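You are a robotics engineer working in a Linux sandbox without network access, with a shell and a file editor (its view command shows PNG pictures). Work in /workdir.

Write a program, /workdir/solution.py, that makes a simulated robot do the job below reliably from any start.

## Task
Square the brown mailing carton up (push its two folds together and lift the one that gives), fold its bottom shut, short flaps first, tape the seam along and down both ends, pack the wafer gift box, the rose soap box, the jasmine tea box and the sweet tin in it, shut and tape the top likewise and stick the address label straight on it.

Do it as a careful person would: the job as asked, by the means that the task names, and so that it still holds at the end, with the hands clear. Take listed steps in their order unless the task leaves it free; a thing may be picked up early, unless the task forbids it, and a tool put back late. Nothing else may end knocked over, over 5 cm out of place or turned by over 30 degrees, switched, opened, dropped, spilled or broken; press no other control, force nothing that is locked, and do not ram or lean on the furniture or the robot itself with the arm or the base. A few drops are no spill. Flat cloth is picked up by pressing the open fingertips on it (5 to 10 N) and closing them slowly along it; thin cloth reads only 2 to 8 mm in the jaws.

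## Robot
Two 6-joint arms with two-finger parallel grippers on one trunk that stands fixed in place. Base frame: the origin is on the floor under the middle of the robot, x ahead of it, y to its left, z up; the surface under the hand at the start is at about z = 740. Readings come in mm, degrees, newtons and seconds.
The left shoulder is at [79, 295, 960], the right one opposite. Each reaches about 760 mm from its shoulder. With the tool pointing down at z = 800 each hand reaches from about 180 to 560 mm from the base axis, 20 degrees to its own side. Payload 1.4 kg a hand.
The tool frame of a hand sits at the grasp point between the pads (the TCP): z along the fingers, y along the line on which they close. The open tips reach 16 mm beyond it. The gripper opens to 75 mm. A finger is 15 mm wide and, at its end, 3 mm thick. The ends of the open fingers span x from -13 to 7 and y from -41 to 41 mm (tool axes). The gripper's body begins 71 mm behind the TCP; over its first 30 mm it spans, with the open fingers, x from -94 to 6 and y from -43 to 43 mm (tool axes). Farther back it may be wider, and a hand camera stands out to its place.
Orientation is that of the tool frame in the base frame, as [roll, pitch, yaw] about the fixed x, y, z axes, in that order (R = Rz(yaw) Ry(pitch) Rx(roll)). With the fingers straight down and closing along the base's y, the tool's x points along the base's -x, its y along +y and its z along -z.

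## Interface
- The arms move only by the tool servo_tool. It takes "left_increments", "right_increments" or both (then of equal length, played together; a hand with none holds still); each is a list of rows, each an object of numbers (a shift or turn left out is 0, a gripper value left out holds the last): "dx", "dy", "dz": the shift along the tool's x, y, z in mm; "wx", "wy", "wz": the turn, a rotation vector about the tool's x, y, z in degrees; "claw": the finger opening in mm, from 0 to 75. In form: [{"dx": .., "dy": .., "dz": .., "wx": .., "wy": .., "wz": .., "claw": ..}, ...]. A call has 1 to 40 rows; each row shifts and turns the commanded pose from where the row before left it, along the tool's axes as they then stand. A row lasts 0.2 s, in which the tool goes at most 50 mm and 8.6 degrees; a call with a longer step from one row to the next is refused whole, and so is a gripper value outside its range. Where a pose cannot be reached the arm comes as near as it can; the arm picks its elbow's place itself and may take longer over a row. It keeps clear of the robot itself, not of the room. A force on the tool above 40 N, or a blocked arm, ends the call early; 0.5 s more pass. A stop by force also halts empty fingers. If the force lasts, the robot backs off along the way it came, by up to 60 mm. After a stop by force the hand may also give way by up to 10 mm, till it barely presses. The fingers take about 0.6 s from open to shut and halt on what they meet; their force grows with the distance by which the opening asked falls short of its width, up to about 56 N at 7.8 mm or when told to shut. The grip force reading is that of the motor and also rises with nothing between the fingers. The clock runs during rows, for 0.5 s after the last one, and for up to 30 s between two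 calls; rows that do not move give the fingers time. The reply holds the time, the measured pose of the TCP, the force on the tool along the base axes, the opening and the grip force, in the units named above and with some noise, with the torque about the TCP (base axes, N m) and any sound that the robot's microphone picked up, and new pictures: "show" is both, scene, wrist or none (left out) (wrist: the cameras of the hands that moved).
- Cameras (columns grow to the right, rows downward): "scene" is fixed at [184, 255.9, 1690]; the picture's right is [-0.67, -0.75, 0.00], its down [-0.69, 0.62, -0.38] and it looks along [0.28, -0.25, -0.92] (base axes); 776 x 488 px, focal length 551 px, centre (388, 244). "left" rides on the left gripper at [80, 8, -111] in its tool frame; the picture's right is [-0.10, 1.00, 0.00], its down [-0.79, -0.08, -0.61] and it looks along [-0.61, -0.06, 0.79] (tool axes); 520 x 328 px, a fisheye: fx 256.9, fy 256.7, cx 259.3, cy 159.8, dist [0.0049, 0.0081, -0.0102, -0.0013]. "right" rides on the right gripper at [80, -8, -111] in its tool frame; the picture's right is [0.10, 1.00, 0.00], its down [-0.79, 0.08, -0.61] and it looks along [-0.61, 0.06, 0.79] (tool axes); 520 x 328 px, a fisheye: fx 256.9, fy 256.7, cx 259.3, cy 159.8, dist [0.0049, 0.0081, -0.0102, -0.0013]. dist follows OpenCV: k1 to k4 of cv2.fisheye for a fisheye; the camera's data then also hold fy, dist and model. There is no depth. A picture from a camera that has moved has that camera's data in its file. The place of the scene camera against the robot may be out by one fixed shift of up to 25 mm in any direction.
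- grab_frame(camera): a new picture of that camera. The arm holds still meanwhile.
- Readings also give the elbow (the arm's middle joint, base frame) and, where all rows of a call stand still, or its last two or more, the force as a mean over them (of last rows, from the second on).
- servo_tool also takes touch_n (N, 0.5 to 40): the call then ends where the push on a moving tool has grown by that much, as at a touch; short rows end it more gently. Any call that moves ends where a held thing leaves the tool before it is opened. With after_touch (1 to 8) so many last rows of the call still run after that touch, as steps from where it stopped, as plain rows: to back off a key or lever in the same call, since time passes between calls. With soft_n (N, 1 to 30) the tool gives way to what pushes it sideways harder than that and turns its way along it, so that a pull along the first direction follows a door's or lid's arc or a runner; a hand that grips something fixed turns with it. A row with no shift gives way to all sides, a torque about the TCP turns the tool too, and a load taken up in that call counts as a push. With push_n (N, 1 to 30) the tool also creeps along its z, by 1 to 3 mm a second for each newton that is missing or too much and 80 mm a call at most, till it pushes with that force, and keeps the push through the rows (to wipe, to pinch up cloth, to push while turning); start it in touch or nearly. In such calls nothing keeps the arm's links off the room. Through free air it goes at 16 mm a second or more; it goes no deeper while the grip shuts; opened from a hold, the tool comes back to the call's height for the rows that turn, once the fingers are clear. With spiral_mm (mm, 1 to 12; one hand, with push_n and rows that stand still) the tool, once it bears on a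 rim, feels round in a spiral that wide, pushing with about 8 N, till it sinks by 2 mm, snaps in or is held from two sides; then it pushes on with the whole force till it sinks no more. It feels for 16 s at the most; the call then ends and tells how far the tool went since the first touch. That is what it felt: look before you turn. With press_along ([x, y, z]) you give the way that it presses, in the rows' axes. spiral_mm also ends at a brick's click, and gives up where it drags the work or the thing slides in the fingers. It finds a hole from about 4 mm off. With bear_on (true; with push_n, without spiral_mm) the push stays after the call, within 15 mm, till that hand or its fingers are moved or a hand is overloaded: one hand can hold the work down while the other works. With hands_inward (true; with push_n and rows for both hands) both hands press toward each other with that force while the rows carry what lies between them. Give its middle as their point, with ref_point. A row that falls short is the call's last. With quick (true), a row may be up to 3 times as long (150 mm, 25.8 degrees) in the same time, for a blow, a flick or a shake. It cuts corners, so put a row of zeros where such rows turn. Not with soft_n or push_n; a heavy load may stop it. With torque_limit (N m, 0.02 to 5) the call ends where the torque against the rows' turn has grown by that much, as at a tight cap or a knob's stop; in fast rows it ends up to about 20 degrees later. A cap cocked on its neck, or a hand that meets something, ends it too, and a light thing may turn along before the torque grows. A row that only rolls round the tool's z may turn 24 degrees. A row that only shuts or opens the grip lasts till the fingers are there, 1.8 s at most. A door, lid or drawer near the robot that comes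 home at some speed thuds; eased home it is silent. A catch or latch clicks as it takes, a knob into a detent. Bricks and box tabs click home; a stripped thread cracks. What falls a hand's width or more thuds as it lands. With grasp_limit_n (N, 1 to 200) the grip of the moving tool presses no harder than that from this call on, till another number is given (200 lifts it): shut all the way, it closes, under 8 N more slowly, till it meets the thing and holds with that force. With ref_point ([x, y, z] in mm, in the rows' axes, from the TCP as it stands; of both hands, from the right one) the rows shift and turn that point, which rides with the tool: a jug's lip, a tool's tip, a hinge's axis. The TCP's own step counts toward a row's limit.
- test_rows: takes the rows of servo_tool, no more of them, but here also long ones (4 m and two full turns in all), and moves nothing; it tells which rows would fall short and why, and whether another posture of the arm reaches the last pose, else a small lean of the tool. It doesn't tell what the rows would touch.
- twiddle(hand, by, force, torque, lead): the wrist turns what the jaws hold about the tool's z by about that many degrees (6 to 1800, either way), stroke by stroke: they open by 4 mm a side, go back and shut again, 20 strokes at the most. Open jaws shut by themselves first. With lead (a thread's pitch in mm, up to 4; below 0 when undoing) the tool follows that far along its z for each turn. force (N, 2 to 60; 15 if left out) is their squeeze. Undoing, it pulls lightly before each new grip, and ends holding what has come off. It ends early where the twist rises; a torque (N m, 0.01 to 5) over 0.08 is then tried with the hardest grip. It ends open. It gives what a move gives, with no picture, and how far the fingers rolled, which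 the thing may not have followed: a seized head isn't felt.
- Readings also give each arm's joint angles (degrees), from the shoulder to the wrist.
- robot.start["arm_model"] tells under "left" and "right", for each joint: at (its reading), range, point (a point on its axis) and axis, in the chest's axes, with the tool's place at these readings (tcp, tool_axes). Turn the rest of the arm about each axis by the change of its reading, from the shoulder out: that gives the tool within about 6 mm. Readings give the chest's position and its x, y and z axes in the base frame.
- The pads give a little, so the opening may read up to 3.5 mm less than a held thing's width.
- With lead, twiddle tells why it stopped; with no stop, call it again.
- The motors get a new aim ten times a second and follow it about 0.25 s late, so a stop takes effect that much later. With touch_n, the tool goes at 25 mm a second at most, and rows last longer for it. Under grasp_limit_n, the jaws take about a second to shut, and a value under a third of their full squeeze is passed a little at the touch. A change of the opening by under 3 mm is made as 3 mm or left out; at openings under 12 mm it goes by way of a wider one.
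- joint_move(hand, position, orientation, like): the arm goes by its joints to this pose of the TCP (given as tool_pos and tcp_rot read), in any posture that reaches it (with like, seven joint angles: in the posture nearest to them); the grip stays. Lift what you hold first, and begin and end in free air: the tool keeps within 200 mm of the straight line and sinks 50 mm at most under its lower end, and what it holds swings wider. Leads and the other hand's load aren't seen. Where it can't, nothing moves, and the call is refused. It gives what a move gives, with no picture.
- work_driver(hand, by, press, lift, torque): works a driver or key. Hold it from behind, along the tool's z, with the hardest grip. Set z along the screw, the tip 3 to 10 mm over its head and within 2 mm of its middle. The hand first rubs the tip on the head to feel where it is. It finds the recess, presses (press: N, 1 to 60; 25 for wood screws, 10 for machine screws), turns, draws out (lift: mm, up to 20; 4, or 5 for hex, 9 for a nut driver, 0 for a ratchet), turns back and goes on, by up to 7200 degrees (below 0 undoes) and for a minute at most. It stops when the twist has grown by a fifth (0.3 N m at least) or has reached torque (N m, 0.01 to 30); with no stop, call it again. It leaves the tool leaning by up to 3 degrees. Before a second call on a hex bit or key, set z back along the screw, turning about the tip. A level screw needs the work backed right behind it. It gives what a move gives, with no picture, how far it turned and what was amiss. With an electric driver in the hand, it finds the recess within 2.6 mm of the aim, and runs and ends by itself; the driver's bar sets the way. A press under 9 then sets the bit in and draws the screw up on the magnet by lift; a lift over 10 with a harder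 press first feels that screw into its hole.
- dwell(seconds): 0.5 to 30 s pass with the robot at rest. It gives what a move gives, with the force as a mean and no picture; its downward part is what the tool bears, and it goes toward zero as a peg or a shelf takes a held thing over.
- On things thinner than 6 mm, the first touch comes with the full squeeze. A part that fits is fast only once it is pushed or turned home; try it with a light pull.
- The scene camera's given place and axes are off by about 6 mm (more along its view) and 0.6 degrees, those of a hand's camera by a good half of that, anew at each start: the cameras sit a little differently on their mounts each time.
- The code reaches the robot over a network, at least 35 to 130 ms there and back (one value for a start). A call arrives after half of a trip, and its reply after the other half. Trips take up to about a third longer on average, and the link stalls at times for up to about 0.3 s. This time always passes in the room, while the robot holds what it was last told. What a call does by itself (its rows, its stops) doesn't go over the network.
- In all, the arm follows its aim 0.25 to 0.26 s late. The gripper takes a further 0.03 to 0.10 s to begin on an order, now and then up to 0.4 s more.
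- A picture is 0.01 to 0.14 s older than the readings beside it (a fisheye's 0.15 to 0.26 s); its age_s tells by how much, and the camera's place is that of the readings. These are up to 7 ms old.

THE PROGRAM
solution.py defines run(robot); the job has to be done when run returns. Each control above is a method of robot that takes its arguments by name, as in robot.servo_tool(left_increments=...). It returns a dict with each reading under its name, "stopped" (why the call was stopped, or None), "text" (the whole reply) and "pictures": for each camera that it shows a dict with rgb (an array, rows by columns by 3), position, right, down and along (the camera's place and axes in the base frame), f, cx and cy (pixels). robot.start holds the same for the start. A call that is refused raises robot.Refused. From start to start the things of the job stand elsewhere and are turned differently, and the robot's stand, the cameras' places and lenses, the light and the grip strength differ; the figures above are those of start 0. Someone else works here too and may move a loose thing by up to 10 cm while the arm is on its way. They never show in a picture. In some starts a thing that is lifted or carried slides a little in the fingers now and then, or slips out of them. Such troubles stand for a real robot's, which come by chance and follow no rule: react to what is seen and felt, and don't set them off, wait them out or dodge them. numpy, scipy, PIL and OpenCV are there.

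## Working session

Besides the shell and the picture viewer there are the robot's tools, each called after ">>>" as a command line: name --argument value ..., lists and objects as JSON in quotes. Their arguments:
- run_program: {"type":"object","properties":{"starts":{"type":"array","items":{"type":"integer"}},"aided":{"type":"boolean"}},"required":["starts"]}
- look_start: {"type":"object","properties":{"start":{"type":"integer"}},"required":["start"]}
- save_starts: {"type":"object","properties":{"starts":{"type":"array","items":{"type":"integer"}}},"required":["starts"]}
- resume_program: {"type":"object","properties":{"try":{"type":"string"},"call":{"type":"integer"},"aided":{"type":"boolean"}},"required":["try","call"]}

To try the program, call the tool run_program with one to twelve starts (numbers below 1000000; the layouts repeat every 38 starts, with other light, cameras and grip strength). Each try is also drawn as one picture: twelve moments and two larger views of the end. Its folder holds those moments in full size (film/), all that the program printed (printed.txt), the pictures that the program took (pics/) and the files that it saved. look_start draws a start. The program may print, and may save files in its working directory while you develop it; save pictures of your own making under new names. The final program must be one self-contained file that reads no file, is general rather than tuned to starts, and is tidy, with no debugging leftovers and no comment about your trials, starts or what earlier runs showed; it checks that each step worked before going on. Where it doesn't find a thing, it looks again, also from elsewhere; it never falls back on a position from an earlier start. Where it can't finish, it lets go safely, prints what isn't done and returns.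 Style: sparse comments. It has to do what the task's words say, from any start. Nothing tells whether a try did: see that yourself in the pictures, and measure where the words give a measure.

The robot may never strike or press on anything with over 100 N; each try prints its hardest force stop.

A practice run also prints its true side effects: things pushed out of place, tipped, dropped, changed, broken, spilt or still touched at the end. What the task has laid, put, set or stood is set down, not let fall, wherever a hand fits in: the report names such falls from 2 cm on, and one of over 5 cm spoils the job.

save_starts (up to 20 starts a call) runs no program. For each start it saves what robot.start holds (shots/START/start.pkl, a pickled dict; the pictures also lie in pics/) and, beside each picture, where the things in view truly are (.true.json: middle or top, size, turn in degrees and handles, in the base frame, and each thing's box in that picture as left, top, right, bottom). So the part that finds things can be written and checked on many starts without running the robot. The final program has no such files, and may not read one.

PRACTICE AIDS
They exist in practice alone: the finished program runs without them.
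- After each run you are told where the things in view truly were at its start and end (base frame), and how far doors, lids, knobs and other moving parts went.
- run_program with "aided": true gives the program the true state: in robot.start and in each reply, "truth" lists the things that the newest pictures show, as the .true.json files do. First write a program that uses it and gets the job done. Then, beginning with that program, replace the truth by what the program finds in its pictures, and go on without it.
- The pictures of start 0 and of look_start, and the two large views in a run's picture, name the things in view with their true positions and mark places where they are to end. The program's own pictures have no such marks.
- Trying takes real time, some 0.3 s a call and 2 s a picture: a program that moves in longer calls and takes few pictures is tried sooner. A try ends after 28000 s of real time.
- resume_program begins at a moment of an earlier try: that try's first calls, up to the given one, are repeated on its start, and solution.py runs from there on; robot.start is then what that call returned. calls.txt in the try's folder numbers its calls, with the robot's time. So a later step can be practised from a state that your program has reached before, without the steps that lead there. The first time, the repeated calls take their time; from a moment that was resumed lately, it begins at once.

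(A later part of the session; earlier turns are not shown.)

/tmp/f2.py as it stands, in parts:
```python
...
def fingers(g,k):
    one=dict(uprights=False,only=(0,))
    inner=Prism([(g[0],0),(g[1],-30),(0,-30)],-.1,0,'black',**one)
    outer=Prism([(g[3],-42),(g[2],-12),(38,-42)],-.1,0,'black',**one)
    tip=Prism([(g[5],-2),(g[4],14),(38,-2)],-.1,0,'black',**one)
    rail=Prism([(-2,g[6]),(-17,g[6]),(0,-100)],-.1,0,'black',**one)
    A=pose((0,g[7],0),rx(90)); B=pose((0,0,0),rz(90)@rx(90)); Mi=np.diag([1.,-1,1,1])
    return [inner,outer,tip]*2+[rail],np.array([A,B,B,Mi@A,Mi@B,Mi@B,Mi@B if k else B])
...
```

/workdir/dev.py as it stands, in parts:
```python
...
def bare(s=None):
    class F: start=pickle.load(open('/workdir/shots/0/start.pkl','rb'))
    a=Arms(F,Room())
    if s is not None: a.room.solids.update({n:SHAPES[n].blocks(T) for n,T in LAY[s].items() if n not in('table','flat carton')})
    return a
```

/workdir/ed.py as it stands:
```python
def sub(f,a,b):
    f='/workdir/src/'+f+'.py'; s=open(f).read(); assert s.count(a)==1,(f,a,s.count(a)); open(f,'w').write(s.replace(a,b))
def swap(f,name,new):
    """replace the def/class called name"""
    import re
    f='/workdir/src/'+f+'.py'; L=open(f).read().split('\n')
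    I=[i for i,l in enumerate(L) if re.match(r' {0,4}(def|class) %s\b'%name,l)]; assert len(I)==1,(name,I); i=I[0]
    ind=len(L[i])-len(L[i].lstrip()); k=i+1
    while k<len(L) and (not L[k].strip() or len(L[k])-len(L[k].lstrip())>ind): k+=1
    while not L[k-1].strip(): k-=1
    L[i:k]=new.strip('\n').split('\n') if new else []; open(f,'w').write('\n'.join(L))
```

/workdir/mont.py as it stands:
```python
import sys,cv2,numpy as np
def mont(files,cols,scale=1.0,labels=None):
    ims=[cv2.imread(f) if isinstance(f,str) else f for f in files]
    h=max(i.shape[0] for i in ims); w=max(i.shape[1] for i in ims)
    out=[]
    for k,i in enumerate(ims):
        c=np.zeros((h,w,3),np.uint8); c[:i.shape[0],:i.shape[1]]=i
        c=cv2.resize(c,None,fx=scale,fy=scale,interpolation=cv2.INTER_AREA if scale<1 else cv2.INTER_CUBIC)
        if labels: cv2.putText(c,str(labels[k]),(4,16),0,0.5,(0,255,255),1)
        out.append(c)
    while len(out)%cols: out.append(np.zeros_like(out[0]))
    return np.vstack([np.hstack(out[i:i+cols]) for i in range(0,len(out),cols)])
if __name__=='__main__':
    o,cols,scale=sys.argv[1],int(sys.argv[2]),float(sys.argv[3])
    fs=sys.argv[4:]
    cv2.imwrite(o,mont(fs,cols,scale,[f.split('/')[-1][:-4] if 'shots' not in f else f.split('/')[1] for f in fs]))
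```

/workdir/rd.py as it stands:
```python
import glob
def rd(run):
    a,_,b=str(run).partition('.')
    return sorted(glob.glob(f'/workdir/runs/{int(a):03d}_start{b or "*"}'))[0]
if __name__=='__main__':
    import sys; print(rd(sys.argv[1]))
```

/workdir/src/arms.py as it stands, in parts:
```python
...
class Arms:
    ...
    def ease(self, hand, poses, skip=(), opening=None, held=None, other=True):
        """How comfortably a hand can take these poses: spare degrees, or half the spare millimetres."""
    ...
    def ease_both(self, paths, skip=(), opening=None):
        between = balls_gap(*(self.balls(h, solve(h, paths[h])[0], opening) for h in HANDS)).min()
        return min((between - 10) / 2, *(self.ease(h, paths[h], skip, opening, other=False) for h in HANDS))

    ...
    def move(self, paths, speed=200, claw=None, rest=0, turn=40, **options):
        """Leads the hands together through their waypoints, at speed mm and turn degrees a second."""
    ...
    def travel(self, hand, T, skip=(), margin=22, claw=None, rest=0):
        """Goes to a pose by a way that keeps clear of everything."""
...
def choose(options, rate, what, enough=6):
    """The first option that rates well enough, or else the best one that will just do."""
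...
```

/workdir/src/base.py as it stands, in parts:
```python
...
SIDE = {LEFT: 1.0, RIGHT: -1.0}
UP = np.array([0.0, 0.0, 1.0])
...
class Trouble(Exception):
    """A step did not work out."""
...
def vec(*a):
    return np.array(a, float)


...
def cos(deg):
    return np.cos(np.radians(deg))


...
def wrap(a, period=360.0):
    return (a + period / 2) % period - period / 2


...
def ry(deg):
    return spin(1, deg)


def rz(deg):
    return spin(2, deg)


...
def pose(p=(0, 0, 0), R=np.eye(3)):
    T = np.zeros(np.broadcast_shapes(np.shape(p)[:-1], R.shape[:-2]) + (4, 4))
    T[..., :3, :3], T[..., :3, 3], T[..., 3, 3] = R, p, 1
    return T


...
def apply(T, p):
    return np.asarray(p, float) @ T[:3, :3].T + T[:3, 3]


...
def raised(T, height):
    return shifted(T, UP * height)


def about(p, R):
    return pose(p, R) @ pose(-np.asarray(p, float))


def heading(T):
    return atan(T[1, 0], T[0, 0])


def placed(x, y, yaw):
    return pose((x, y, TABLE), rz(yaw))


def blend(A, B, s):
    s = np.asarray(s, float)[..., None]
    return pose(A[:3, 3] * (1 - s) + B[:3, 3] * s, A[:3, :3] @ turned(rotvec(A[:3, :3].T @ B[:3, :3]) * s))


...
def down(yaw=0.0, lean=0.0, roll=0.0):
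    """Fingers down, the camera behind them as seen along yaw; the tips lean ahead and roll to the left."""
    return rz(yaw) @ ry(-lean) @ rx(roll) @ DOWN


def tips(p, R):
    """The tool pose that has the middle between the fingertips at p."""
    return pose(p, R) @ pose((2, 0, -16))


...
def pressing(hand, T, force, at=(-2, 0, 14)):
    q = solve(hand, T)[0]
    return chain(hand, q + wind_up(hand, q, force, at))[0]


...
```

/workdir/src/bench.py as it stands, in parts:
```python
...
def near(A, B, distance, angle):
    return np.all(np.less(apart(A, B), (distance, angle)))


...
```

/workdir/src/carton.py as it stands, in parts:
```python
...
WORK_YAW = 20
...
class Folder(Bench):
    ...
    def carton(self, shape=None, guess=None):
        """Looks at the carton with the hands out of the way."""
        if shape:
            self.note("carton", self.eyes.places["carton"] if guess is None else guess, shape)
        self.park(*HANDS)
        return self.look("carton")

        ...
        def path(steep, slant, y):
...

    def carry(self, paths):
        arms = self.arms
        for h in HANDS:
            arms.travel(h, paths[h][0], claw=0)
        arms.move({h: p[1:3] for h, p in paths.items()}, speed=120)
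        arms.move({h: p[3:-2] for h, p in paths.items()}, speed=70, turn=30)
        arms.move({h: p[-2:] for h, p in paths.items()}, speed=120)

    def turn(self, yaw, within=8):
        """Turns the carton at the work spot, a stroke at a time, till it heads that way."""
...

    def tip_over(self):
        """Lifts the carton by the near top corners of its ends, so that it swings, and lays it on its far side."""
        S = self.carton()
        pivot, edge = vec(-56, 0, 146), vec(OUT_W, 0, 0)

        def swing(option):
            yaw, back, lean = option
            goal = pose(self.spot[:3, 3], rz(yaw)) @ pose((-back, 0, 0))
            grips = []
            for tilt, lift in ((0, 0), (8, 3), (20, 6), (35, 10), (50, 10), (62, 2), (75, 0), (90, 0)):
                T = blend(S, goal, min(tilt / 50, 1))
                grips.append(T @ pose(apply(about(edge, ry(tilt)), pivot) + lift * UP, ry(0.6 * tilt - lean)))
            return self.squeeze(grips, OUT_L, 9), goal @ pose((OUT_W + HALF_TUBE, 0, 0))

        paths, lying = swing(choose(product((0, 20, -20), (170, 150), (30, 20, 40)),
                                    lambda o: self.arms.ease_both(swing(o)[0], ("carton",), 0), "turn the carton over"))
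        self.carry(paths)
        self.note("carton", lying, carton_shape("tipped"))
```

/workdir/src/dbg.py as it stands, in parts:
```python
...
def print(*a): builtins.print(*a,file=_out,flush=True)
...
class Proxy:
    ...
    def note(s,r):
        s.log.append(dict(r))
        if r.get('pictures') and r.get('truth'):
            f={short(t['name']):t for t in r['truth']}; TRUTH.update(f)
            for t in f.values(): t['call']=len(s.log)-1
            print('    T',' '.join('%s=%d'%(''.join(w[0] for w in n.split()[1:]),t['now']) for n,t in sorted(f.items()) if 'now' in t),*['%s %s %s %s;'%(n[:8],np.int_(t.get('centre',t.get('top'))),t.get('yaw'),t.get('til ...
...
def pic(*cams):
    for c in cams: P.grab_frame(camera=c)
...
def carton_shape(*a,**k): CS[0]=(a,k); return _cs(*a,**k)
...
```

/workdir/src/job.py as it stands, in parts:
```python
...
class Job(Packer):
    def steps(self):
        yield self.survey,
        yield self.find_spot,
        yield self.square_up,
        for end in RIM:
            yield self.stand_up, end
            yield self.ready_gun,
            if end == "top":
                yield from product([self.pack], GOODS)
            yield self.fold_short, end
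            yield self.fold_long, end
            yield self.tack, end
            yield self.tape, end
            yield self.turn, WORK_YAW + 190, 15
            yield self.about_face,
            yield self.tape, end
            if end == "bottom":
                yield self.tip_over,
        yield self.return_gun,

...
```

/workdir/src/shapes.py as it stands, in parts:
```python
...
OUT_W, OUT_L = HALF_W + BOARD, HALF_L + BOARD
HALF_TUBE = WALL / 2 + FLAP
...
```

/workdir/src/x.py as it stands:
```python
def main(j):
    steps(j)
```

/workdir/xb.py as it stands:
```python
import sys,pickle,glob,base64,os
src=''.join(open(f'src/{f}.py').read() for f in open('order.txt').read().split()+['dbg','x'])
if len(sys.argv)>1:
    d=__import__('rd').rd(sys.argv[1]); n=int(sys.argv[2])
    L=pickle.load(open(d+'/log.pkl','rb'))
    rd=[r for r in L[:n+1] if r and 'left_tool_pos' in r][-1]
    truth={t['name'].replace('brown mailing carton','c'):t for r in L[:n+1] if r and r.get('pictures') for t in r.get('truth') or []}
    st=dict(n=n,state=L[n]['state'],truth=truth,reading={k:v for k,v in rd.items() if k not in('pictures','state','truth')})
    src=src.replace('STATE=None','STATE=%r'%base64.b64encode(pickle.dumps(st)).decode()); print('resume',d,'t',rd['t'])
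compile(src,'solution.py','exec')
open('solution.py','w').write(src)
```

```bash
        yield self.return_gun,

    def about_face(self):
        self.note("carton", self.eyes.places["carton"] @ pose(R=rz(180)))
EOF
python3 - <<'EOF'
from ed import *
sub('shapes','''    return Shape(parts, arrange, (shear, *flaps), leeway)''','''    shape = Shape(parts, arrange, (shear, *flaps), leeway)
    shape.rim = RIM.get(end)
    return shape''')
sub('dbg',"'shapes','take_stock')} for n,o in parts(j).items()})","'shapes','take_stock','glance','survey')} for n,o in parts(j).items()}|dict(shape=(CS[0],j.eyes.shapes['carton'].angles) if 'carton' in j.eyes.shapes else None))")
sub('dbg',"    try: main(j)","""        if st['state'].get('shape'):
            (a,k),an=st['state']['shape']; j.eyes.shapes['carton']=carton_shape(*a,**k); j.eyes.shapes['carton'].angles=an
    try: main(j)""")
open('src/dbg.py','a').write('''CS=[None]; _cs=carton_shape
def carton_shape(*a,**k): CS[0]=(a,k); return _cs(*a,**k)
def steps(j,upto=99):
    for i,(f,*a) in enumerate(j.steps()):
        if getattr(j,'done',0)<=i<upto:
            f(*a); j.done=i+1; mark('%d %s %s done'%(i,f.__name__,a))
''')
open('src/x.py','w').write('def main(j):\n    steps(j)\n')
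EOF
cat > dry.py <<'EOF'
import sys,pickle,io,json,re,numpy as np
LAY=pickle.load(open('layouts.pkl','rb'))
src=open('solution.py').read().replace("_out=open('out.txt','w')","import io; _out=io.StringIO()").replace("pickle.dump(P.log,open('log.pkl','wb'))","pass")
for a in('flat - span() < 21','runs < 3'): src=src.replace(a,'False')
def dry(s,spot=None):
    ns={}; exec(compile(src,'solution.py','exec'),ns); lay=dict(LAY[s%38]); table=lay.pop('table')
    class Fake:
        Refused=type('Refused',(Exception,),{})
        def __init__(f):
            f.start=dict(pickle.load(open(f'shots/{s%38}/start.pkl','rb')))
            if ns['STATE']: f.start=pickle.loads(ns['base64'].b64decode(ns['STATE']))['reading']
            f.o=dict(f.start,stopped=None,text='',pictures={},heard='rip '*9+'snap'); f.T={h:ns['read_pose'](f.o,h) for h in('left','right')}
        def servo_tool(f,**k):
            for h in f.T:
                rows=k.get(h+'_increments',[]); worst=99
                for r in rows:
                    d=[r['dx'],r['dy'],r['dz']]; w=[r['wx'],r['wy'],r['wz']]
                    assert np.linalg.norm(d)<=50 and np.linalg.norm(w)<=8.6,(d,w)
                    f.T[h]=f.T[h]@ns['pose'](d,ns['turned'](w)); worst=min(worst,ns['solve'](h,f.T[h])[1])
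                    if 'claw' in r:
                        fr=sys._getframe(); wd=0
                        while fr and not wd: wd=fr.f_locals.get('width',0) if fr.f_code.co_name=='pick' else 0; fr=fr.f_back
                        f.o[h+'_opening']=r['claw'] or wd or 3
                if rows: n=len(rows)
                if worst<-1: ns['print']('DRY out of reach',h,round(worst,1),len(ns['P'].log))
                f.o[h+'_tool_pos']=f.T[h][:3,3]; f.o[h+'_tcp_rot']=ns['Rotation'].from_matrix(f.T[h][:3,:3]).as_euler('xyz',degrees=True)
            f.o['t']=round(f.o['t']+n*.2+.6,1)
            return dict(f.o)
        def grab_frame(f,**k): return dict(f.o)
        dwell=grab_frame
    def stock(j,r): j.eyes.places.update(lay); j.table=table
    ns['Bench'].take_stock=stock
    ns['Bench'].glance=lambda j,n,c=0,guess=None:dict(T=j.eyes.places[n],angles=j.eyes.shapes[n].angles,share=1,count=100)
    if spot: ns['Folder'].find_spot=lambda j:setattr(j,'spot',ns['placed'](*spot))
    if 'DRY' in ns: ns['DRY'](ns)
    ns['run'](Fake()); j=ns['P'].job
    return ns['_out'].getvalue()+'spot %s'%(None if j.spot is None else j.spot[:2,3])
if __name__=='__main__':
    if len(sys.argv)==2:
        t=dry(int(sys.argv[1])).split('\n')
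        print('\n'.join(l[:200] for l in t if not l.startswith('#'))); print([l for l in t if l.startswith('#')][-1:])
    else:
        for s in sys.argv[1:]:
            t=dry(int(s)).split('\n')
            print(s,t[-1],'steps',sum(l.startswith('===') for l in t)-1,'|',*[re.sub(r'\s+',' ',l)[:110]+' |' for l in t if re.search(r'^DRY|^Trouble|Error|^      ease',l)][-4:],flush=True)
EOF
python3 xb.py && python3 dry.py 35
```

```text
=== 0 survey [] done at call 4
=== 1 find_spot [] done at call 4
   chose get at the folds 4.0 {'left': (30, 16, 0), 'right': (30, 22, 0)} (4, 0.1s)
level {'left': np.float64(-11.198333594067321), 'right': np.float64(-9.446086383474494)} gave 116.75745604039753
=== 2 square_up [] done at call 17
   chose stand the carton up 12.6 (0 35 45 left) (8, 0.0s)
=== 3 stand_up ['bottom'] done at call 25
   chose move the tape gun 33.6 (T(426,-374,740,46) 12) (1, 0.1s)
=== 4 ready_gun [] done at call 36
   chose fold the short flaps 7.2 10 (1, 0.0s)
=== 5 fold_short ['bottom'] done at call 47
   chose fold the long flaps 9.5 0 (1, 0.0s)
=== 6 fold_long ['bottom'] done at call 57
=== 7 tack ['bottom'] done at call 72
   chose brace the carton 33.1 0 (1, 0.0s)
runs 9 18
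=== 8 tape ['bottom'] done at call 97
   chose turn the carton 12.5 (0.55 0 25) (21, 0.1s)
   chose turn the carton -83.2 (1 1 25) (36, 0.2s)
      ease left 11: spare 11 at 0 [ -57    8  110   42   55 -105]; robot 23 at [ 1 24]; other 999
      ease right -83: spare -33 at 0 [ 13  69  13 105  52 -56]; robot 30 at [ 1 33]; other 999
Traceback (most recent call last):
  File "solution.py", line 1656, in run
    try: main(j)
         ~~~~^^^
  File "solution.py", line 1690, in main
    steps(j)
    ~~~~~^^^
  File "solution.py", line 1688, in steps
    f(*a); j.done=i+1; mark('%d %s %s done'%(i,f.__name__,a))
    ~^^^^
  File "solution.py", line 1319, in turn
    self.carry(stroke(option := choose(product((1, 0.85, 0.7, 0.55, 0.4, 0.25), quarters, (10, -5, 25)),
                                ~~~~~~^^^^^^^^^^^^^^^^^^^^^^^^^^^^^^^^^^^^^^^^^^^^^^^^^^^^^^^^^^^^^^^^^^
  File "solution.py", line 1676, in choose
    try: return _choose(options,r,what,enough)
                ~~~~~~~^^^^^^^^^^^^^^^^^^^^^^^
  File "solution.py", line 669, in choose
    raise Trouble("no room or reach to " + what)
Trouble: no room or reach to turn the carton

=== end at call 105
spot [420. -50.]
['#105 park/travel r t 227.2 [ 291 -420  986] e [1 0 1] F [ 0.4 -0.8  0.2] op 75.0']
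```

```bash
cd /workdir; cat > /tmp/p.py <<'EOF'
import sys; sys.path.insert(0,'/workdir')
from dev import *
a=bare()
for sp in ((420,-50),(380,-50),(470,-50),(400,-130),(340,-220)):
  for z in (125,71):
    for roll in (30,22):
      o=[]
      for half in (OUT_L,OUT_W):
        ok=[]
        for line in range(-90,91,5):
            e=[max((a.ease(h,[placed(*sp,line)@tips((0,SIDE[h]*(half+d),z),down(0,l,-SIDE[h]*roll)) for d in(-12,28)],opening=0,other=False),l) for l in(-20,-10,0,10,20,30)) for h in HANDS]
            if min(e)[0]>3: ok.append((line,e[0][1],e[1][1]))
        o.append(ok and (ok[0],ok[-1]))
      print(sp,z,roll,o)
EOF
python3 /tmp/p.py
```

```text
(420, -50) 125 30 [((-45, 30, -20), (45, 0, 30)), ((-50, 30, -20), (50, 10, 30))]
(420, -50) 125 22 [((-50, 30, -10), (55, -20, 30)), ((-55, 30, -20), (60, -20, 30))]
(420, -50) 71 30 [((-45, 30, -20), (50, -20, 30)), ((-50, 30, -20), (55, -10, 30))]
(420, -50) 71 22 [((-55, 30, -20), (55, -20, 30)), ((-55, 30, -20), (65, -20, 30))]
(380, -50) 125 30 [((-55, 30, -20), (55, -10, 30)), ((-55, 30, -20), (60, 0, 30))]
(380, -50) 125 22 [((-60, 30, -20), (60, -20, 30)), ((-65, 30, -20), (60, -20, 30))]
(380, -50) 71 30 [((-55, 30, -20), (60, -10, 30)), ((-60, 30, -20), (60, -10, 30))]
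(380, -50) 71 22 [((-60, 30, -20), (60, -20, 30)), ((-70, 30, -20), (60, -20, 30))]
(470, -50) 125 30 [((-35, 30, 10), (35, 10, 30)), ((-35, 30, 20), (40, 10, 30))]
(470, -50) 125 22 [((-40, 30, 10), (40, 10, 30)), ((-40, 30, 20), (45, 20, 30))]
(470, -50) 71 30 [((-35, 30, 0), (40, 0, 30)), ((-40, 30, 0), (45, 0, 30))]
(470, -50) 71 22 [((-40, 30, 0), (45, 0, 30)), ((-45, 30, 0), (50, -20, 30))]
(400, -130) 125 30 [((-45, 30, -20), (45, 10, 30)), ((-45, 30, -20), (55, 10, 30))]
(400, -130) 125 22 [((-50, 30, -20), (55, -10, 30)), ((-50, 30, -10), (60, -10, 30))]
(400, -130) 71 30 [((-45, 30, -20), (50, -10, 30)), ((-50, 30, -20), (55, 0, 30))]
(400, -130) 71 22 [((-50, 30, -20), (55, -10, 30)), ((-55, 30, -20), (60, -10, 30))]
(340, -220) 125 30 [((-45, 30, -20), (45, 10, 30)), ((-50, 30, -20), (50, 10, 30))]
(340, -220) 125 22 [((-50, 30, -20), (45, -10, 30)), ((-50, 30, -20), (50, 0, 30))]
(340, -220) 71 30 [((-50, 30, -20), (45, -10, 30)), ((-50, 30, -20), (50, 0, 30))]
(340, -220) 71 22 [((-50, 30, -20), (45, -10, 30)), ((-55, 30, -20), (50, 0, 30))]
```

```bash
cd /workdir && cat > /tmp/e.py <<'EOF'
import sys; sys.path.insert(0,'/workdir')
from ed import *
swap('carton','squeeze','''
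    def squeeze(self, middles, leans, half, force, roll, wide=0):
        """Both hands' paths for pressing on opposite walls while the middle between them moves."""
        paths = {}
        for h in HANDS:
            def finger(k, out=0):
                return middles[k] @ tips((0, SIDE[h] * (half + 3 + out), 0), down(0, leans[h][k], -SIDE[h] * roll))

            pressed = [pressing(h, finger(k), -SIDE[h] * force * T[:3, 1]) for k, T in enumerate(middles)]
            paths[h] = np.array([raised(finger(0, 20 + wide), 70), finger(0, 20 + wide), finger(0, 3), *pressed,
                                 finger(-1, 20), raised(finger(-1, 20), 70)])
        return paths
''')
swap('carton','carry','''
    def carry(self, paths):
        for h in HANDS:
            self.arms.travel(h, paths[h][0], claw=0)
        self.arms.move({h: p[1] for h, p in paths.items()}, speed=120)
        self.arms.move({h: p[2:-2] for h, p in paths.items()}, speed=70, turn=30, rest=1)
        pic('scene')
        self.arms.move({h: p[-2:] for h, p in paths.items()}, speed=120)
''')
swap('carton','turn','''
    def turn(self, yaw):
        """Turns the carton at the work spot till it heads that way. A squeeze sets it square to the fingers."""
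        for _ in range(8):
            S = self.carton()
            height = min(self.eyes.shapes["carton"].rim - 30, 135)
            wanted = wrap(yaw - heading(S) - 30) + 30
            if abs(wanted) < 12 and near(S, self.spot, 35, 360):
                return self.note("carton", S @ pose(R=rz(180 * (cos(yaw) < 0))))

            def stroke(option):
                _, line, first, last, half = option
                lines = np.linspace(first, last, 8)
                middles = pose(np.linspace(S[:3, 3], self.spot[:3, 3], 8) + height * UP, rz(lines))
                leans = {h: 8 - 0.45 * SIDE[h] * lines for h in HANDS}
                return self.squeeze(middles, leans, half, 7, 22, (half + 25) / cos(first - line) - half - 25)

            options = []
            for quarter, limit in product(range(4), (46, 40, 34, 28)):
                line = wrap(heading(S) + 90 * quarter)
                first, last = np.clip((line, line + wanted), -limit, limit)
                if abs(first - line) < (36 if quarter % 2 else 24):
                    options.append((abs(line + wanted - last), line, first, last, OUT_W if quarter % 2 else OUT_L))
            option = choose(sorted(options, key=lambda o: o[0] + 0.1 * abs(o[1])),
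                            lambda o: self.arms.ease_both(stroke(o), ("carton",), 0), "turn the carton", 3)
            self.carry(stroke(option))
            self.note("carton", pose(self.spot[:3, 3], rz(option[3] - option[1]) @ S[:3, :3]))
        raise Trouble("the carton will not turn")
''')
swap('carton','tip_over','''
    def tip_over(self):
        """Lifts the carton by the near top corners of its ends, so that it swings, and lays it on its far side."""
        S = self.carton()
        pivot, edge = vec(-56, 0, 146), vec(OUT_W, 0, 0)
        tilts, lifts = vec(0, 8, 20, 35, 50, 62, 75, 90), (0, 3, 6, 10, 10, 2, 0, 0)

        def swing(option):
            yaw, back, lean = option
            goal = pose(self.spot[:3, 3], rz(yaw)) @ pose((-back, 0, 0))
            middles = [blend(S, goal, min(tilt / 50, 1)) @ pose(apply(about(edge, ry(tilt)), pivot) + lift * UP)
                       for tilt, lift in zip(tilts, lifts)]
            leans = dict.fromkeys(HANDS, lean - 0.55 * tilts)
            return self.squeeze(middles, leans, OUT_L, 9, 28), goal @ pose((OUT_W + HALF_TUBE, 0, 0))

        paths, lying = swing(choose(product((0, 20, -20), (170, 150), (30, 20, 40)),
                                    lambda o: self.arms.ease_both(swing(o)[0], ("carton",), 0), "turn the carton over"))
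        self.carry(paths)
        self.note("carton", lying, carton_shape("tipped"))
''')
swap('job','about_face','')
sub('job','''            yield self.turn, WORK_YAW + 190, 15
            yield self.about_face,
''','''            yield self.turn, WORK_YAW + 180
''')
EOF
python3 /tmp/e.py; python3 xb.py && python3 dry.py 35 | tail -n +17
```

```text
=== 8 tape ['bottom'] done at call 97
   chose turn the carton 4.3 (64.0 -70.0 -46.0 46.0 78.8) (1, 0.0s)
   chose turn the carton 6.5 (0.0 -44.0 -40.0 20.0 108.8) (2, 0.0s)
=== 9 turn [200] done at call 114
   chose brace the carton 33.1 0 (1, 0.0s)
runs 9 18
=== 10 tape ['bottom'] done at call 144
   chose turn the carton over -70.7 (0 170 40) (18, 0.1s)
      ease left -14: spare -14 at 12 [-15  66  13 100 119 -17]; robot 5 at [ 1 24]; other 999
      ease right -71: spare -21 at 12 [  3  66  13 107  61   4]; robot 40 at [12 33]; other 999
Traceback (most recent call last):
  File "solution.py", line 1659, in run
    try: main(j)
         ~~~~^^^
  File "solution.py", line 1693, in main
    steps(j)
    ~~~~~^^^
  File "solution.py", line 1691, in steps
    f(*a); j.done=i+1; mark('%d %s %s done'%(i,f.__name__,a))
    ~^^^^
  File "solution.py", line 1344, in tip_over
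    paths, lying = swing(choose(product((0, 20, -20), (170, 150), (30, 20, 40)),
                         ~~~~~~^^^^^^^^^^^^^^^^^^^^^^^^^^^^^^^^^^^^^^^^^^^^^^^^^
  File "solution.py", line 1679, in choose
    try: return _choose(options,r,what,enough)
                ~~~~~~~^^^^^^^^^^^^^^^^^^^^^^^
  File "solution.py", line 669, in choose
    raise Trouble("no room or reach to " + what)
Trouble: no room or reach to turn the carton over

=== end at call 145
spot [420. -50.]
['#145 park/travel r t 304.0 [ 291 -420  986] e [1 0 1] F [ 0.4 -0.8  0.2] op 75.0']
```

```bash
cd /workdir && cat > /tmp/e.py <<'EOF'
import sys; sys.path.insert(0,'/workdir')
from ed import *
sub('carton','raised(finger(-1, 20), 70)])','raised(finger(-1, 30), 25)])')
sub('carton','yaw, back, lean = option','leans, yaw, back = option')
sub('carton','leans = dict.fromkeys(HANDS, lean - 0.55 * tilts)','leans = dict.fromkeys(HANDS, np.interp(tilts, (0, 50, 90), leans))')
sub('carton','product((0, 20, -20), (170, 150), (30, 20, 40)),','product(((30, -10, 0), (25, 0, 10), (20, 10, 20)), (0, 15, -15, -30), (170,)),')
EOF
python3 /tmp/e.py; python3 xb.py && python3 dry.py 35 | tail -n +24
```

```text
   chose turn the carton over 13.8 ((30 -10 0) 0 170) (1, 0.0s)
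=== 11 tip_over [] done at call 151
   chose stand the carton up 10.7 (0 25 45 left) (2, 0.0s)
=== 12 stand_up ['top'] done at call 160
=== 13 ready_gun [] done at call 160
wafer gift box [(('left', -90, 22, 15), -1.7), (('left', -90, 30, 10), 0.7), (('right', -90, -25, 15), -4.0), (('right', -90, -18, 15), 0.9), (('right', -90, 22, 15), -1.7), (('right', -90, 30, 15), -
=== 14 pack ['wafer gift box'] done at call 172
rose soap box []
Traceback (most recent call last):
  File "solution.py", line 1659, in run
    try: main(j)
         ~~~~^^^
  File "solution.py", line 1693, in main
    steps(j)
    ~~~~~^^^
  File "solution.py", line 1691, in steps
    f(*a); j.done=i+1; mark('%d %s %s done'%(i,f.__name__,a))
    ~^^^^
  File "solution.py", line 1563, in pack
    raise Trouble("no hand reaches into the carton")
Trouble: no hand reaches into the carton

=== end at call 173
spot [420. -50.]
['#173 park/travel l t 362.4 [291 420 986] e [1 0 1] F [ 0.6  0.1 -0.1] op 75.0']
```

```bash
cd /workdir && printf 'def main(j):\n    steps(j,13)\n' > src/x.py && python3 xb.py && python3 dry.py 35 6 18 0; cat o.sh rd.py crop.py
```

```text
35 spot [420. -50.] steps 13 |
6 spot [420. -50.] steps 13 |  ease left 11: spare 19 at 0 [-10 68 52 58 111 -1]; feeder 23 at [0 6]; other 999 |  ease right -0: spare 38 at 2 [ 3 34 86 49 53 15]; gun -0 at [ 0 17]; other 999 |
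18 spot [460. -50.] steps 9 | Trouble: the carton will not turn |
0 spot [400. -40.] steps 13 |
cat $(python3 /workdir/rd.py $1)/out.txt | grep -v "TEXT \['taken'\]" | sed 's/<module>.//; s/np.float64//g' | cut -c1-${2:-190}
import glob
def rd(run):
    a,_,b=str(run).partition('.')
    return sorted(glob.glob(f'/workdir/runs/{int(a):03d}_start{b or "*"}'))[0]
if __name__=='__main__':
    import sys; print(rd(sys.argv[1]))
import sys,glob,cv2
from mont import mont
# crop.py run cols scale name[:x0,y0,x1,y1]...
from rd import rd
d=rd(sys.argv[1])
ims=[];L=[];box=None
for a in sys.argv[4:]:
    n,_,b=a.partition(':')
    if b: box=[int(x) for x in b.split(',')]
    for f in sorted(glob.glob(d+'/pics/*'+n+'*.png')):
        i=cv2.imread(f)
        if box: i=i[box[1]:box[3],box[0]:box[2]]
        ims.append(i);L.append(f.split('/')[-1][:-4])
m=mont(ims,int(sys.argv[2]),float(sys.argv[3]),L); print(m.shape); cv2.imwrite('v/a.png',m)
```

>>> run_program --starts '[35,6,0]' --aided true

```text
start 35: the program ran to its end; ended at 194 s after 89 calls; force stops 0; side effects: parcel back bottom is still touched; parcel front bottom is still touched; pc gun is still touched; picture: runs/048_start35/film.png
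truly, at the start (base frame, mm): wafer gift box middle [528.0, 251.0, 757.0], turned 78.0 degrees; brown mailing carton inside top [383.0, 0.0, 818.0], turned -94.0 degrees; rose soap box middle [658.0, -63.0, 755.0], turned 145.0 degrees; jasmine tea box middle [656.0, 37.0, 759.0], turned -59.0 degrees; sweet tin middle [623.0, -199.0, 757.0], turned 97.0 degrees; address label middle [377.0, 256.0, 815.0], turned -94.0 degrees; brown mailing carton back bottom flap middle [328.0, -146.0, 751.0], turned to 0.0 degrees (shut 90.0, open 0.0); brown mailing carton back wall middle [416.0, -153.0, 751.0], turned to 178.0 degrees (shut 90.0, open 0.0); brown mailing carton front bottom flap middle [339.0, 3.0, 742.0], turned to 0.0 degrees (shut 90.0, open 0.0); brown mailing carton left bottom flap middle [345.0, 33.0, 748.0], turned to 0.0 degrees (shut 90.0, open 0.0); brown mailing carton left wall middle [430.0, 27.0, 748.0], turned to 2.0 degrees (shut 90.0, open 0.0); label feeder middle [403.0, 254.0, 777.0], turned -94.0 degrees; brown mailing carton back top flap middle [505.0, -160.0, 751.0], turned to 0.0 degrees (shut 90.0, open 0.0); brown mailing carton front top flap middle [516.0, -10.0, 742.0], turned to 0.0 degrees (shut 90.0, open 0.0); brown mailing carton left top flap middle [515.0, 20.0, 748.0], turned to 0.0 degrees (shut 90.0, open 0.0); red tape gun middle [411.0, -414.0, 769.0], turned 6.0 degrees
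truly, at the end (base frame, mm): brown mailing carton middle [347.0, -70.0, 866.0], turned -69.0 degrees; wafer gift box middle [528.0, 251.0, 757.0], turned 78.0 degrees; brown mailing carton inside top [419.0, -42.0, 911.0], turned -69.0 degrees; rose soap box middle [658.0, -63.0, 755.0], turned 145.0 degrees; jasmine tea box middle [656.0, 37.0, 759.0], turned -59.0 degrees; sweet tin middle [623.0, -199.0, 757.0], turned 97.0 degrees; address label middle [377.0, 256.0, 815.0], turned -94.0 degrees; brown mailing carton left bottom flap middle [394.0, 20.0, 913.0], turned to 90.0 degrees (shut 90.0, open 0.0); brown mailing carton front bottom flap middle [383.0, -56.0, 917.0], turned to 90.3 degrees (shut 90.0, open 0.0); brown mailing carton back bottom flap middle [456.0, -32.0, 917.0], turned to 90.3 degrees (shut 90.0, open 0.0); red tape gun middle [459.0, -148.0, 1107.0], turned 109.0 degrees; brown mailing carton left wall middle [382.0, 56.0, 866.0], turned to 88.5 degrees (shut 90.0, open 0.0); brown mailing carton right bottom flap middle [445.0, -108.0, 913.0], turned to 90.1 degrees (shut 90.0, open 0.0); brown mailing carton back wall middle [492.0, -18.0, 866.0], turned to 91.5 degrees (shut 90.0, open 0.0); brown mailing carton right wall middle [457.0, -144.0, 866.0], turned to 88.5 degrees (shut 90.0, open 0.0); brown mailing carton left top flap middle [382.0, 55.0, 781.0], turned to 1.3 degrees (shut 90.0, open 0.0)
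truly, parts that move: brown mailing carton back bottom flap turns from 90 (shut) to 0 (open) degrees: 0 at the start, -27.6 to 90.3 on the way, 90.3 at the end; brown mailing carton back wall turns from 90 (shut) to 0 (open) degrees: 178 at the start, 45 to 178 on the way, 91.5 at the end; brown mailing carton front bottom flap turns from 90 (shut) to 0 (open) degrees: 0 at the start, 0 to 90.3 on the way, 90.3 at the end; brown mailing carton left bottom flap turns from 90 (shut) to 0 (open) degrees: 0 at the start, 0 to 145.6 on the way, 90 at the end; brown mailing carton left wall turns from 90 (shut) to 0 (open) degrees: 2 at the start, 2 to 135 on the way, 88.5 at the end; brown mailing carton back top flap turns from 90 (shut) to 0 (open) degrees: 0 at the start, 0 to 0.8 on the way, 0.8 at the end; brown mailing carton front top flap turns from 90 (shut) to 0 (open) degrees: 0 at the start, 0 to 5.6 on the way, 0.1 at the end; brown mailing carton left top flap turns from 90 (shut) to 0 (open) degrees: 0 at the start, 0 to 2.7 on the way, 1.3 at the end

start 6: the program ran to its end; ended at 194 s after 90 calls; force stops 0; side effects: parcel back bottom is still touched; parcel front bottom is still touched; pc gun is still touched; picture: runs/048_start6/film.png
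truly, at the start (base frame, mm): brown mailing carton middle [457.0, 31.0, 742.0], turned -99.0 degrees; wafer gift box middle [629.0, 241.0, 757.0], turned 99.0 degrees; brown mailing carton inside top [413.0, 38.0, 818.0], turned -99.0 degrees; rose soap box middle [648.0, -42.0, 755.0], turned 106.0 degrees; jasmine tea box middle [652.0, 75.0, 759.0], turned -7.0 degrees; sweet tin middle [621.0, -165.0, 757.0], turned -126.0 degrees; address label middle [407.0, 268.0, 815.0], turned -96.0 degrees; red tape gun middle [514.0, -357.0, 769.0], turned 20.0 degrees; label feeder middle [433.0, 266.0, 777.0], turned -96.0 degrees; brown mailing carton right bottom flap middle [344.0, -133.0, 744.0], turned to -0.0 degrees (shut 90.0, open 0.0); brown mailing carton right wall middle [428.0, -147.0, 744.0], turned to 2.0 degrees (shut 90.0, open 0.0); brown mailing carton back bottom flap middle [345.0, -103.0, 751.0], turned to 0.0 degrees (shut 90.0, open 0.0); brown mailing carton back wall middle [433.0, -117.0, 751.0], turned to 178.0 degrees (shut 90.0, open 0.0)
truly, at the end (base frame, mm): brown mailing carton middle [344.0, -73.0, 866.0], turned -70.0 degrees; wafer gift box middle [629.0, 241.0, 757.0], turned 99.0 degrees; brown mailing carton inside top [416.0, -46.0, 911.0], turned -70.0 degrees; rose soap box middle [648.0, -42.0, 755.0], turned 106.0 degrees; jasmine tea box middle [652.0, 75.0, 759.0], turned -7.0 degrees; address label middle [407.0, 268.0, 815.0], turned -96.0 degrees; brown mailing carton left bottom flap middle [393.0, 19.0, 913.0], turned to 90.0 degrees (shut 90.0, open 0.0); brown mailing carton back bottom flap middle [452.0, -32.0, 917.0], turned to 90.3 degrees (shut 90.0, open 0.0); brown mailing carton front bottom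 flap middle [380.0, -60.0, 917.0], turned to 90.3 degrees (shut 90.0, open 0.0); red tape gun middle [459.0, -154.0, 1115.0], turned 104.0 degrees; brown mailing carton left wall middle [379.0, 55.0, 866.0], turned to 90.6 degrees (shut 90.0, open 0.0); brown mailing carton back wall middle [487.0, -18.0, 866.0], turned to 89.4 degrees (shut 90.0, open 0.0); brown mailing carton right bottom flap middle [439.0, -110.0, 913.0], turned to 90.0 degrees (shut 90.0, open 0.0); brown mailing carton right wall middle [452.0, -146.0, 866.0], turned to 90.6 degrees (shut 90.0, open 0.0); brown mailing carton left top flap middle [379.0, 54.0, 781.0], turned to 1.3 degrees (shut 90.0, open 0.0); brown mailing carton back top flap middle [485.0, -19.0, 778.0], turned to 3.9 degrees (shut 90.0, open 0.0)
truly, parts that move: brown mailing carton right bottom flap turns from 90 (shut) to 0 (open) degrees: -0 at the start, -0.4 to 146 on the way, 90 at the end; brown mailing carton right wall turns from 90 (shut) to 0 (open) degrees: 2 at the start, 2 to 135 on the way, 90.6 at the end; brown mailing carton back bottom flap turns from 90 (shut) to 0 (open) degrees: 0 at the start, -16.8 to 90.3 on the way, 90.3 at the end; brown mailing carton back wall turns from 90 (shut) to 0 (open) degrees: 178 at the start, 45 to 178 on the way, 89.4 at the end; brown mailing carton left bottom flap turns from 90 (shut) to 0 (open) degrees: 0 at the start, 0 to 144.9 on the way, 90 at the end; brown mailing carton front bottom flap turns from 90 (shut) to 0 (open) degrees: 0 at the start, 0 to 90.3 on the way, 90.3 at the end; brown mailing carton left wall turns from 90 (shut) to 0 (open) degrees: 2 at the start, 2 to 135 on the way, 90.6 at the end; brown mailing carton back top flap turns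 from 90 (shut) to 0 (open) degrees: 0 at the start, 0 to 3.9 on the way, 3.9 at the end

start 0: the program ran to its end; ended at 187 s after 90 calls; force stops 0; side effects: parcel back bottom is still touched; parcel front bottom is still touched; pc gun is still touched; picture: runs/048_start0/film.png
truly, at the start (base frame, mm): wafer gift box middle [612.0, 263.0, 757.0], turned 159.0 degrees; brown mailing carton inside top [342.0, 15.0, 818.0], turned -107.0 degrees; rose soap box middle [601.0, -78.0, 755.0], turned -165.0 degrees; jasmine tea box middle [581.0, 135.0, 759.0], turned 31.0 degrees; sweet tin middle [616.0, 22.0, 757.0], turned 54.0 degrees; address label middle [376.0, 350.0, 815.0], turned -86.0 degrees; brown mailing carton back wall middle [340.0, -141.0, 751.0], turned to 178.0 degrees (shut 90.0, open 0.0); brown mailing carton back bottom flap middle [255.0, -115.0, 751.0], turned to 0.0 degrees (shut 90.0, open 0.0); label feeder middle [402.0, 352.0, 777.0], turned -86.0 degrees; brown mailing carton back top flap middle [425.0, -167.0, 751.0], turned to 0.0 degrees (shut 90.0, open 0.0); brown mailing carton front bottom flap middle [300.0, 28.0, 742.0], turned to 0.0 degrees (shut 90.0, open 0.0); brown mailing carton left wall middle [394.0, 31.0, 748.0], turned to 2.0 degrees (shut 90.0, open 0.0); brown mailing carton left bottom flap middle [312.0, 56.0, 748.0], turned to 0.0 degrees (shut 90.0, open 0.0); brown mailing carton front top flap middle [470.0, -24.0, 742.0], turned to 0.0 degrees (shut 90.0, open 0.0); brown mailing carton left top flap middle [475.0, 6.0, 748.0], turned to 0.0 degrees (shut 90.0, open 0.0); red tape gun middle [500.0, -383.0, 769.0], turned 11.0 degrees
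truly, at the end (base frame, mm): brown mailing carton middle [322.0, -67.0, 866.0], turned -71.0 degrees; wafer gift box middle [612.0, 263.0, 757.0], turned 159.0 degrees; brown mailing carton inside top [394.0, -42.0, 911.0], turned -71.0 degrees; rose soap box middle [601.0, -78.0, 755.0], turned -165.0 degrees; jasmine tea box middle [581.0, 135.0, 759.0], turned 31.0 degrees; sweet tin middle [616.0, 22.0, 757.0], turned 54.0 degrees; address label middle [376.0, 350.0, 815.0], turned -86.0 degrees; brown mailing carton left bottom flap middle [372.0, 23.0, 913.0], turned to 90.0 degrees (shut 90.0, open 0.0); brown mailing carton back bottom flap middle [431.0, -30.0, 917.0], turned to 90.3 degrees (shut 90.0, open 0.0); brown mailing carton front bottom flap middle [358.0, -54.0, 917.0], turned to 90.3 degrees (shut 90.0, open 0.0); red tape gun middle [435.0, -150.0, 1111.0], turned 104.0 degrees; brown mailing carton left wall middle [360.0, 59.0, 866.0], turned to 89.7 degrees (shut 90.0, open 0.0); brown mailing carton back wall middle [467.0, -18.0, 866.0], turned to 90.3 degrees (shut 90.0, open 0.0); brown mailing carton right bottom flap middle [417.0, -107.0, 913.0], turned to 90.0 degrees (shut 90.0, open 0.0); brown mailing carton right wall middle [429.0, -143.0, 866.0], turned to 89.7 degrees (shut 90.0, open 0.0); brown mailing carton left top flap middle [361.0, 58.0, 781.0], turned to 0.9 degrees (shut 90.0, open 0.0)
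truly, parts that move: brown mailing carton back wall turns from 90 (shut) to 0 (open) degrees: 178 at the start, 45 to 178 on the way, 90.3 at the end; brown mailing carton back bottom flap turns from 90 (shut) to 0 (open) degrees: 0 at the start, -30.7 to 90.3 on the way, 90.3 at the end; brown mailing carton back top flap turns from 90 (shut) to 0 (open) degrees: 0 at the start, 0 to 3.9 on the way, 3.9 at the end; brown mailing carton front bottom flap turns from 90 (shut) to 0 (open) degrees: 0 at the start, 0 to 90.3 on the way, 90.3 at the end; brown mailing carton left wall turns from 90 (shut) to 0 (open) degrees: 2 at the start, 2 to 135 on the way, 89.7 at the end; brown mailing carton left bottom flap turns from 90 (shut) to 0 (open) degrees: 0 at the start, -0.6 to 144.9 on the way, 90 at the end; brown mailing carton front top flap turns from 90 (shut) to 0 (open) degrees: 0 at the start, 0 to 2.2 on the way, 1.6 at the end; brown mailing carton left top flap turns from 90 (shut) to 0 (open) degrees: 0 at the start, 0 to 4.8 on the way, 0.9 at the end
```

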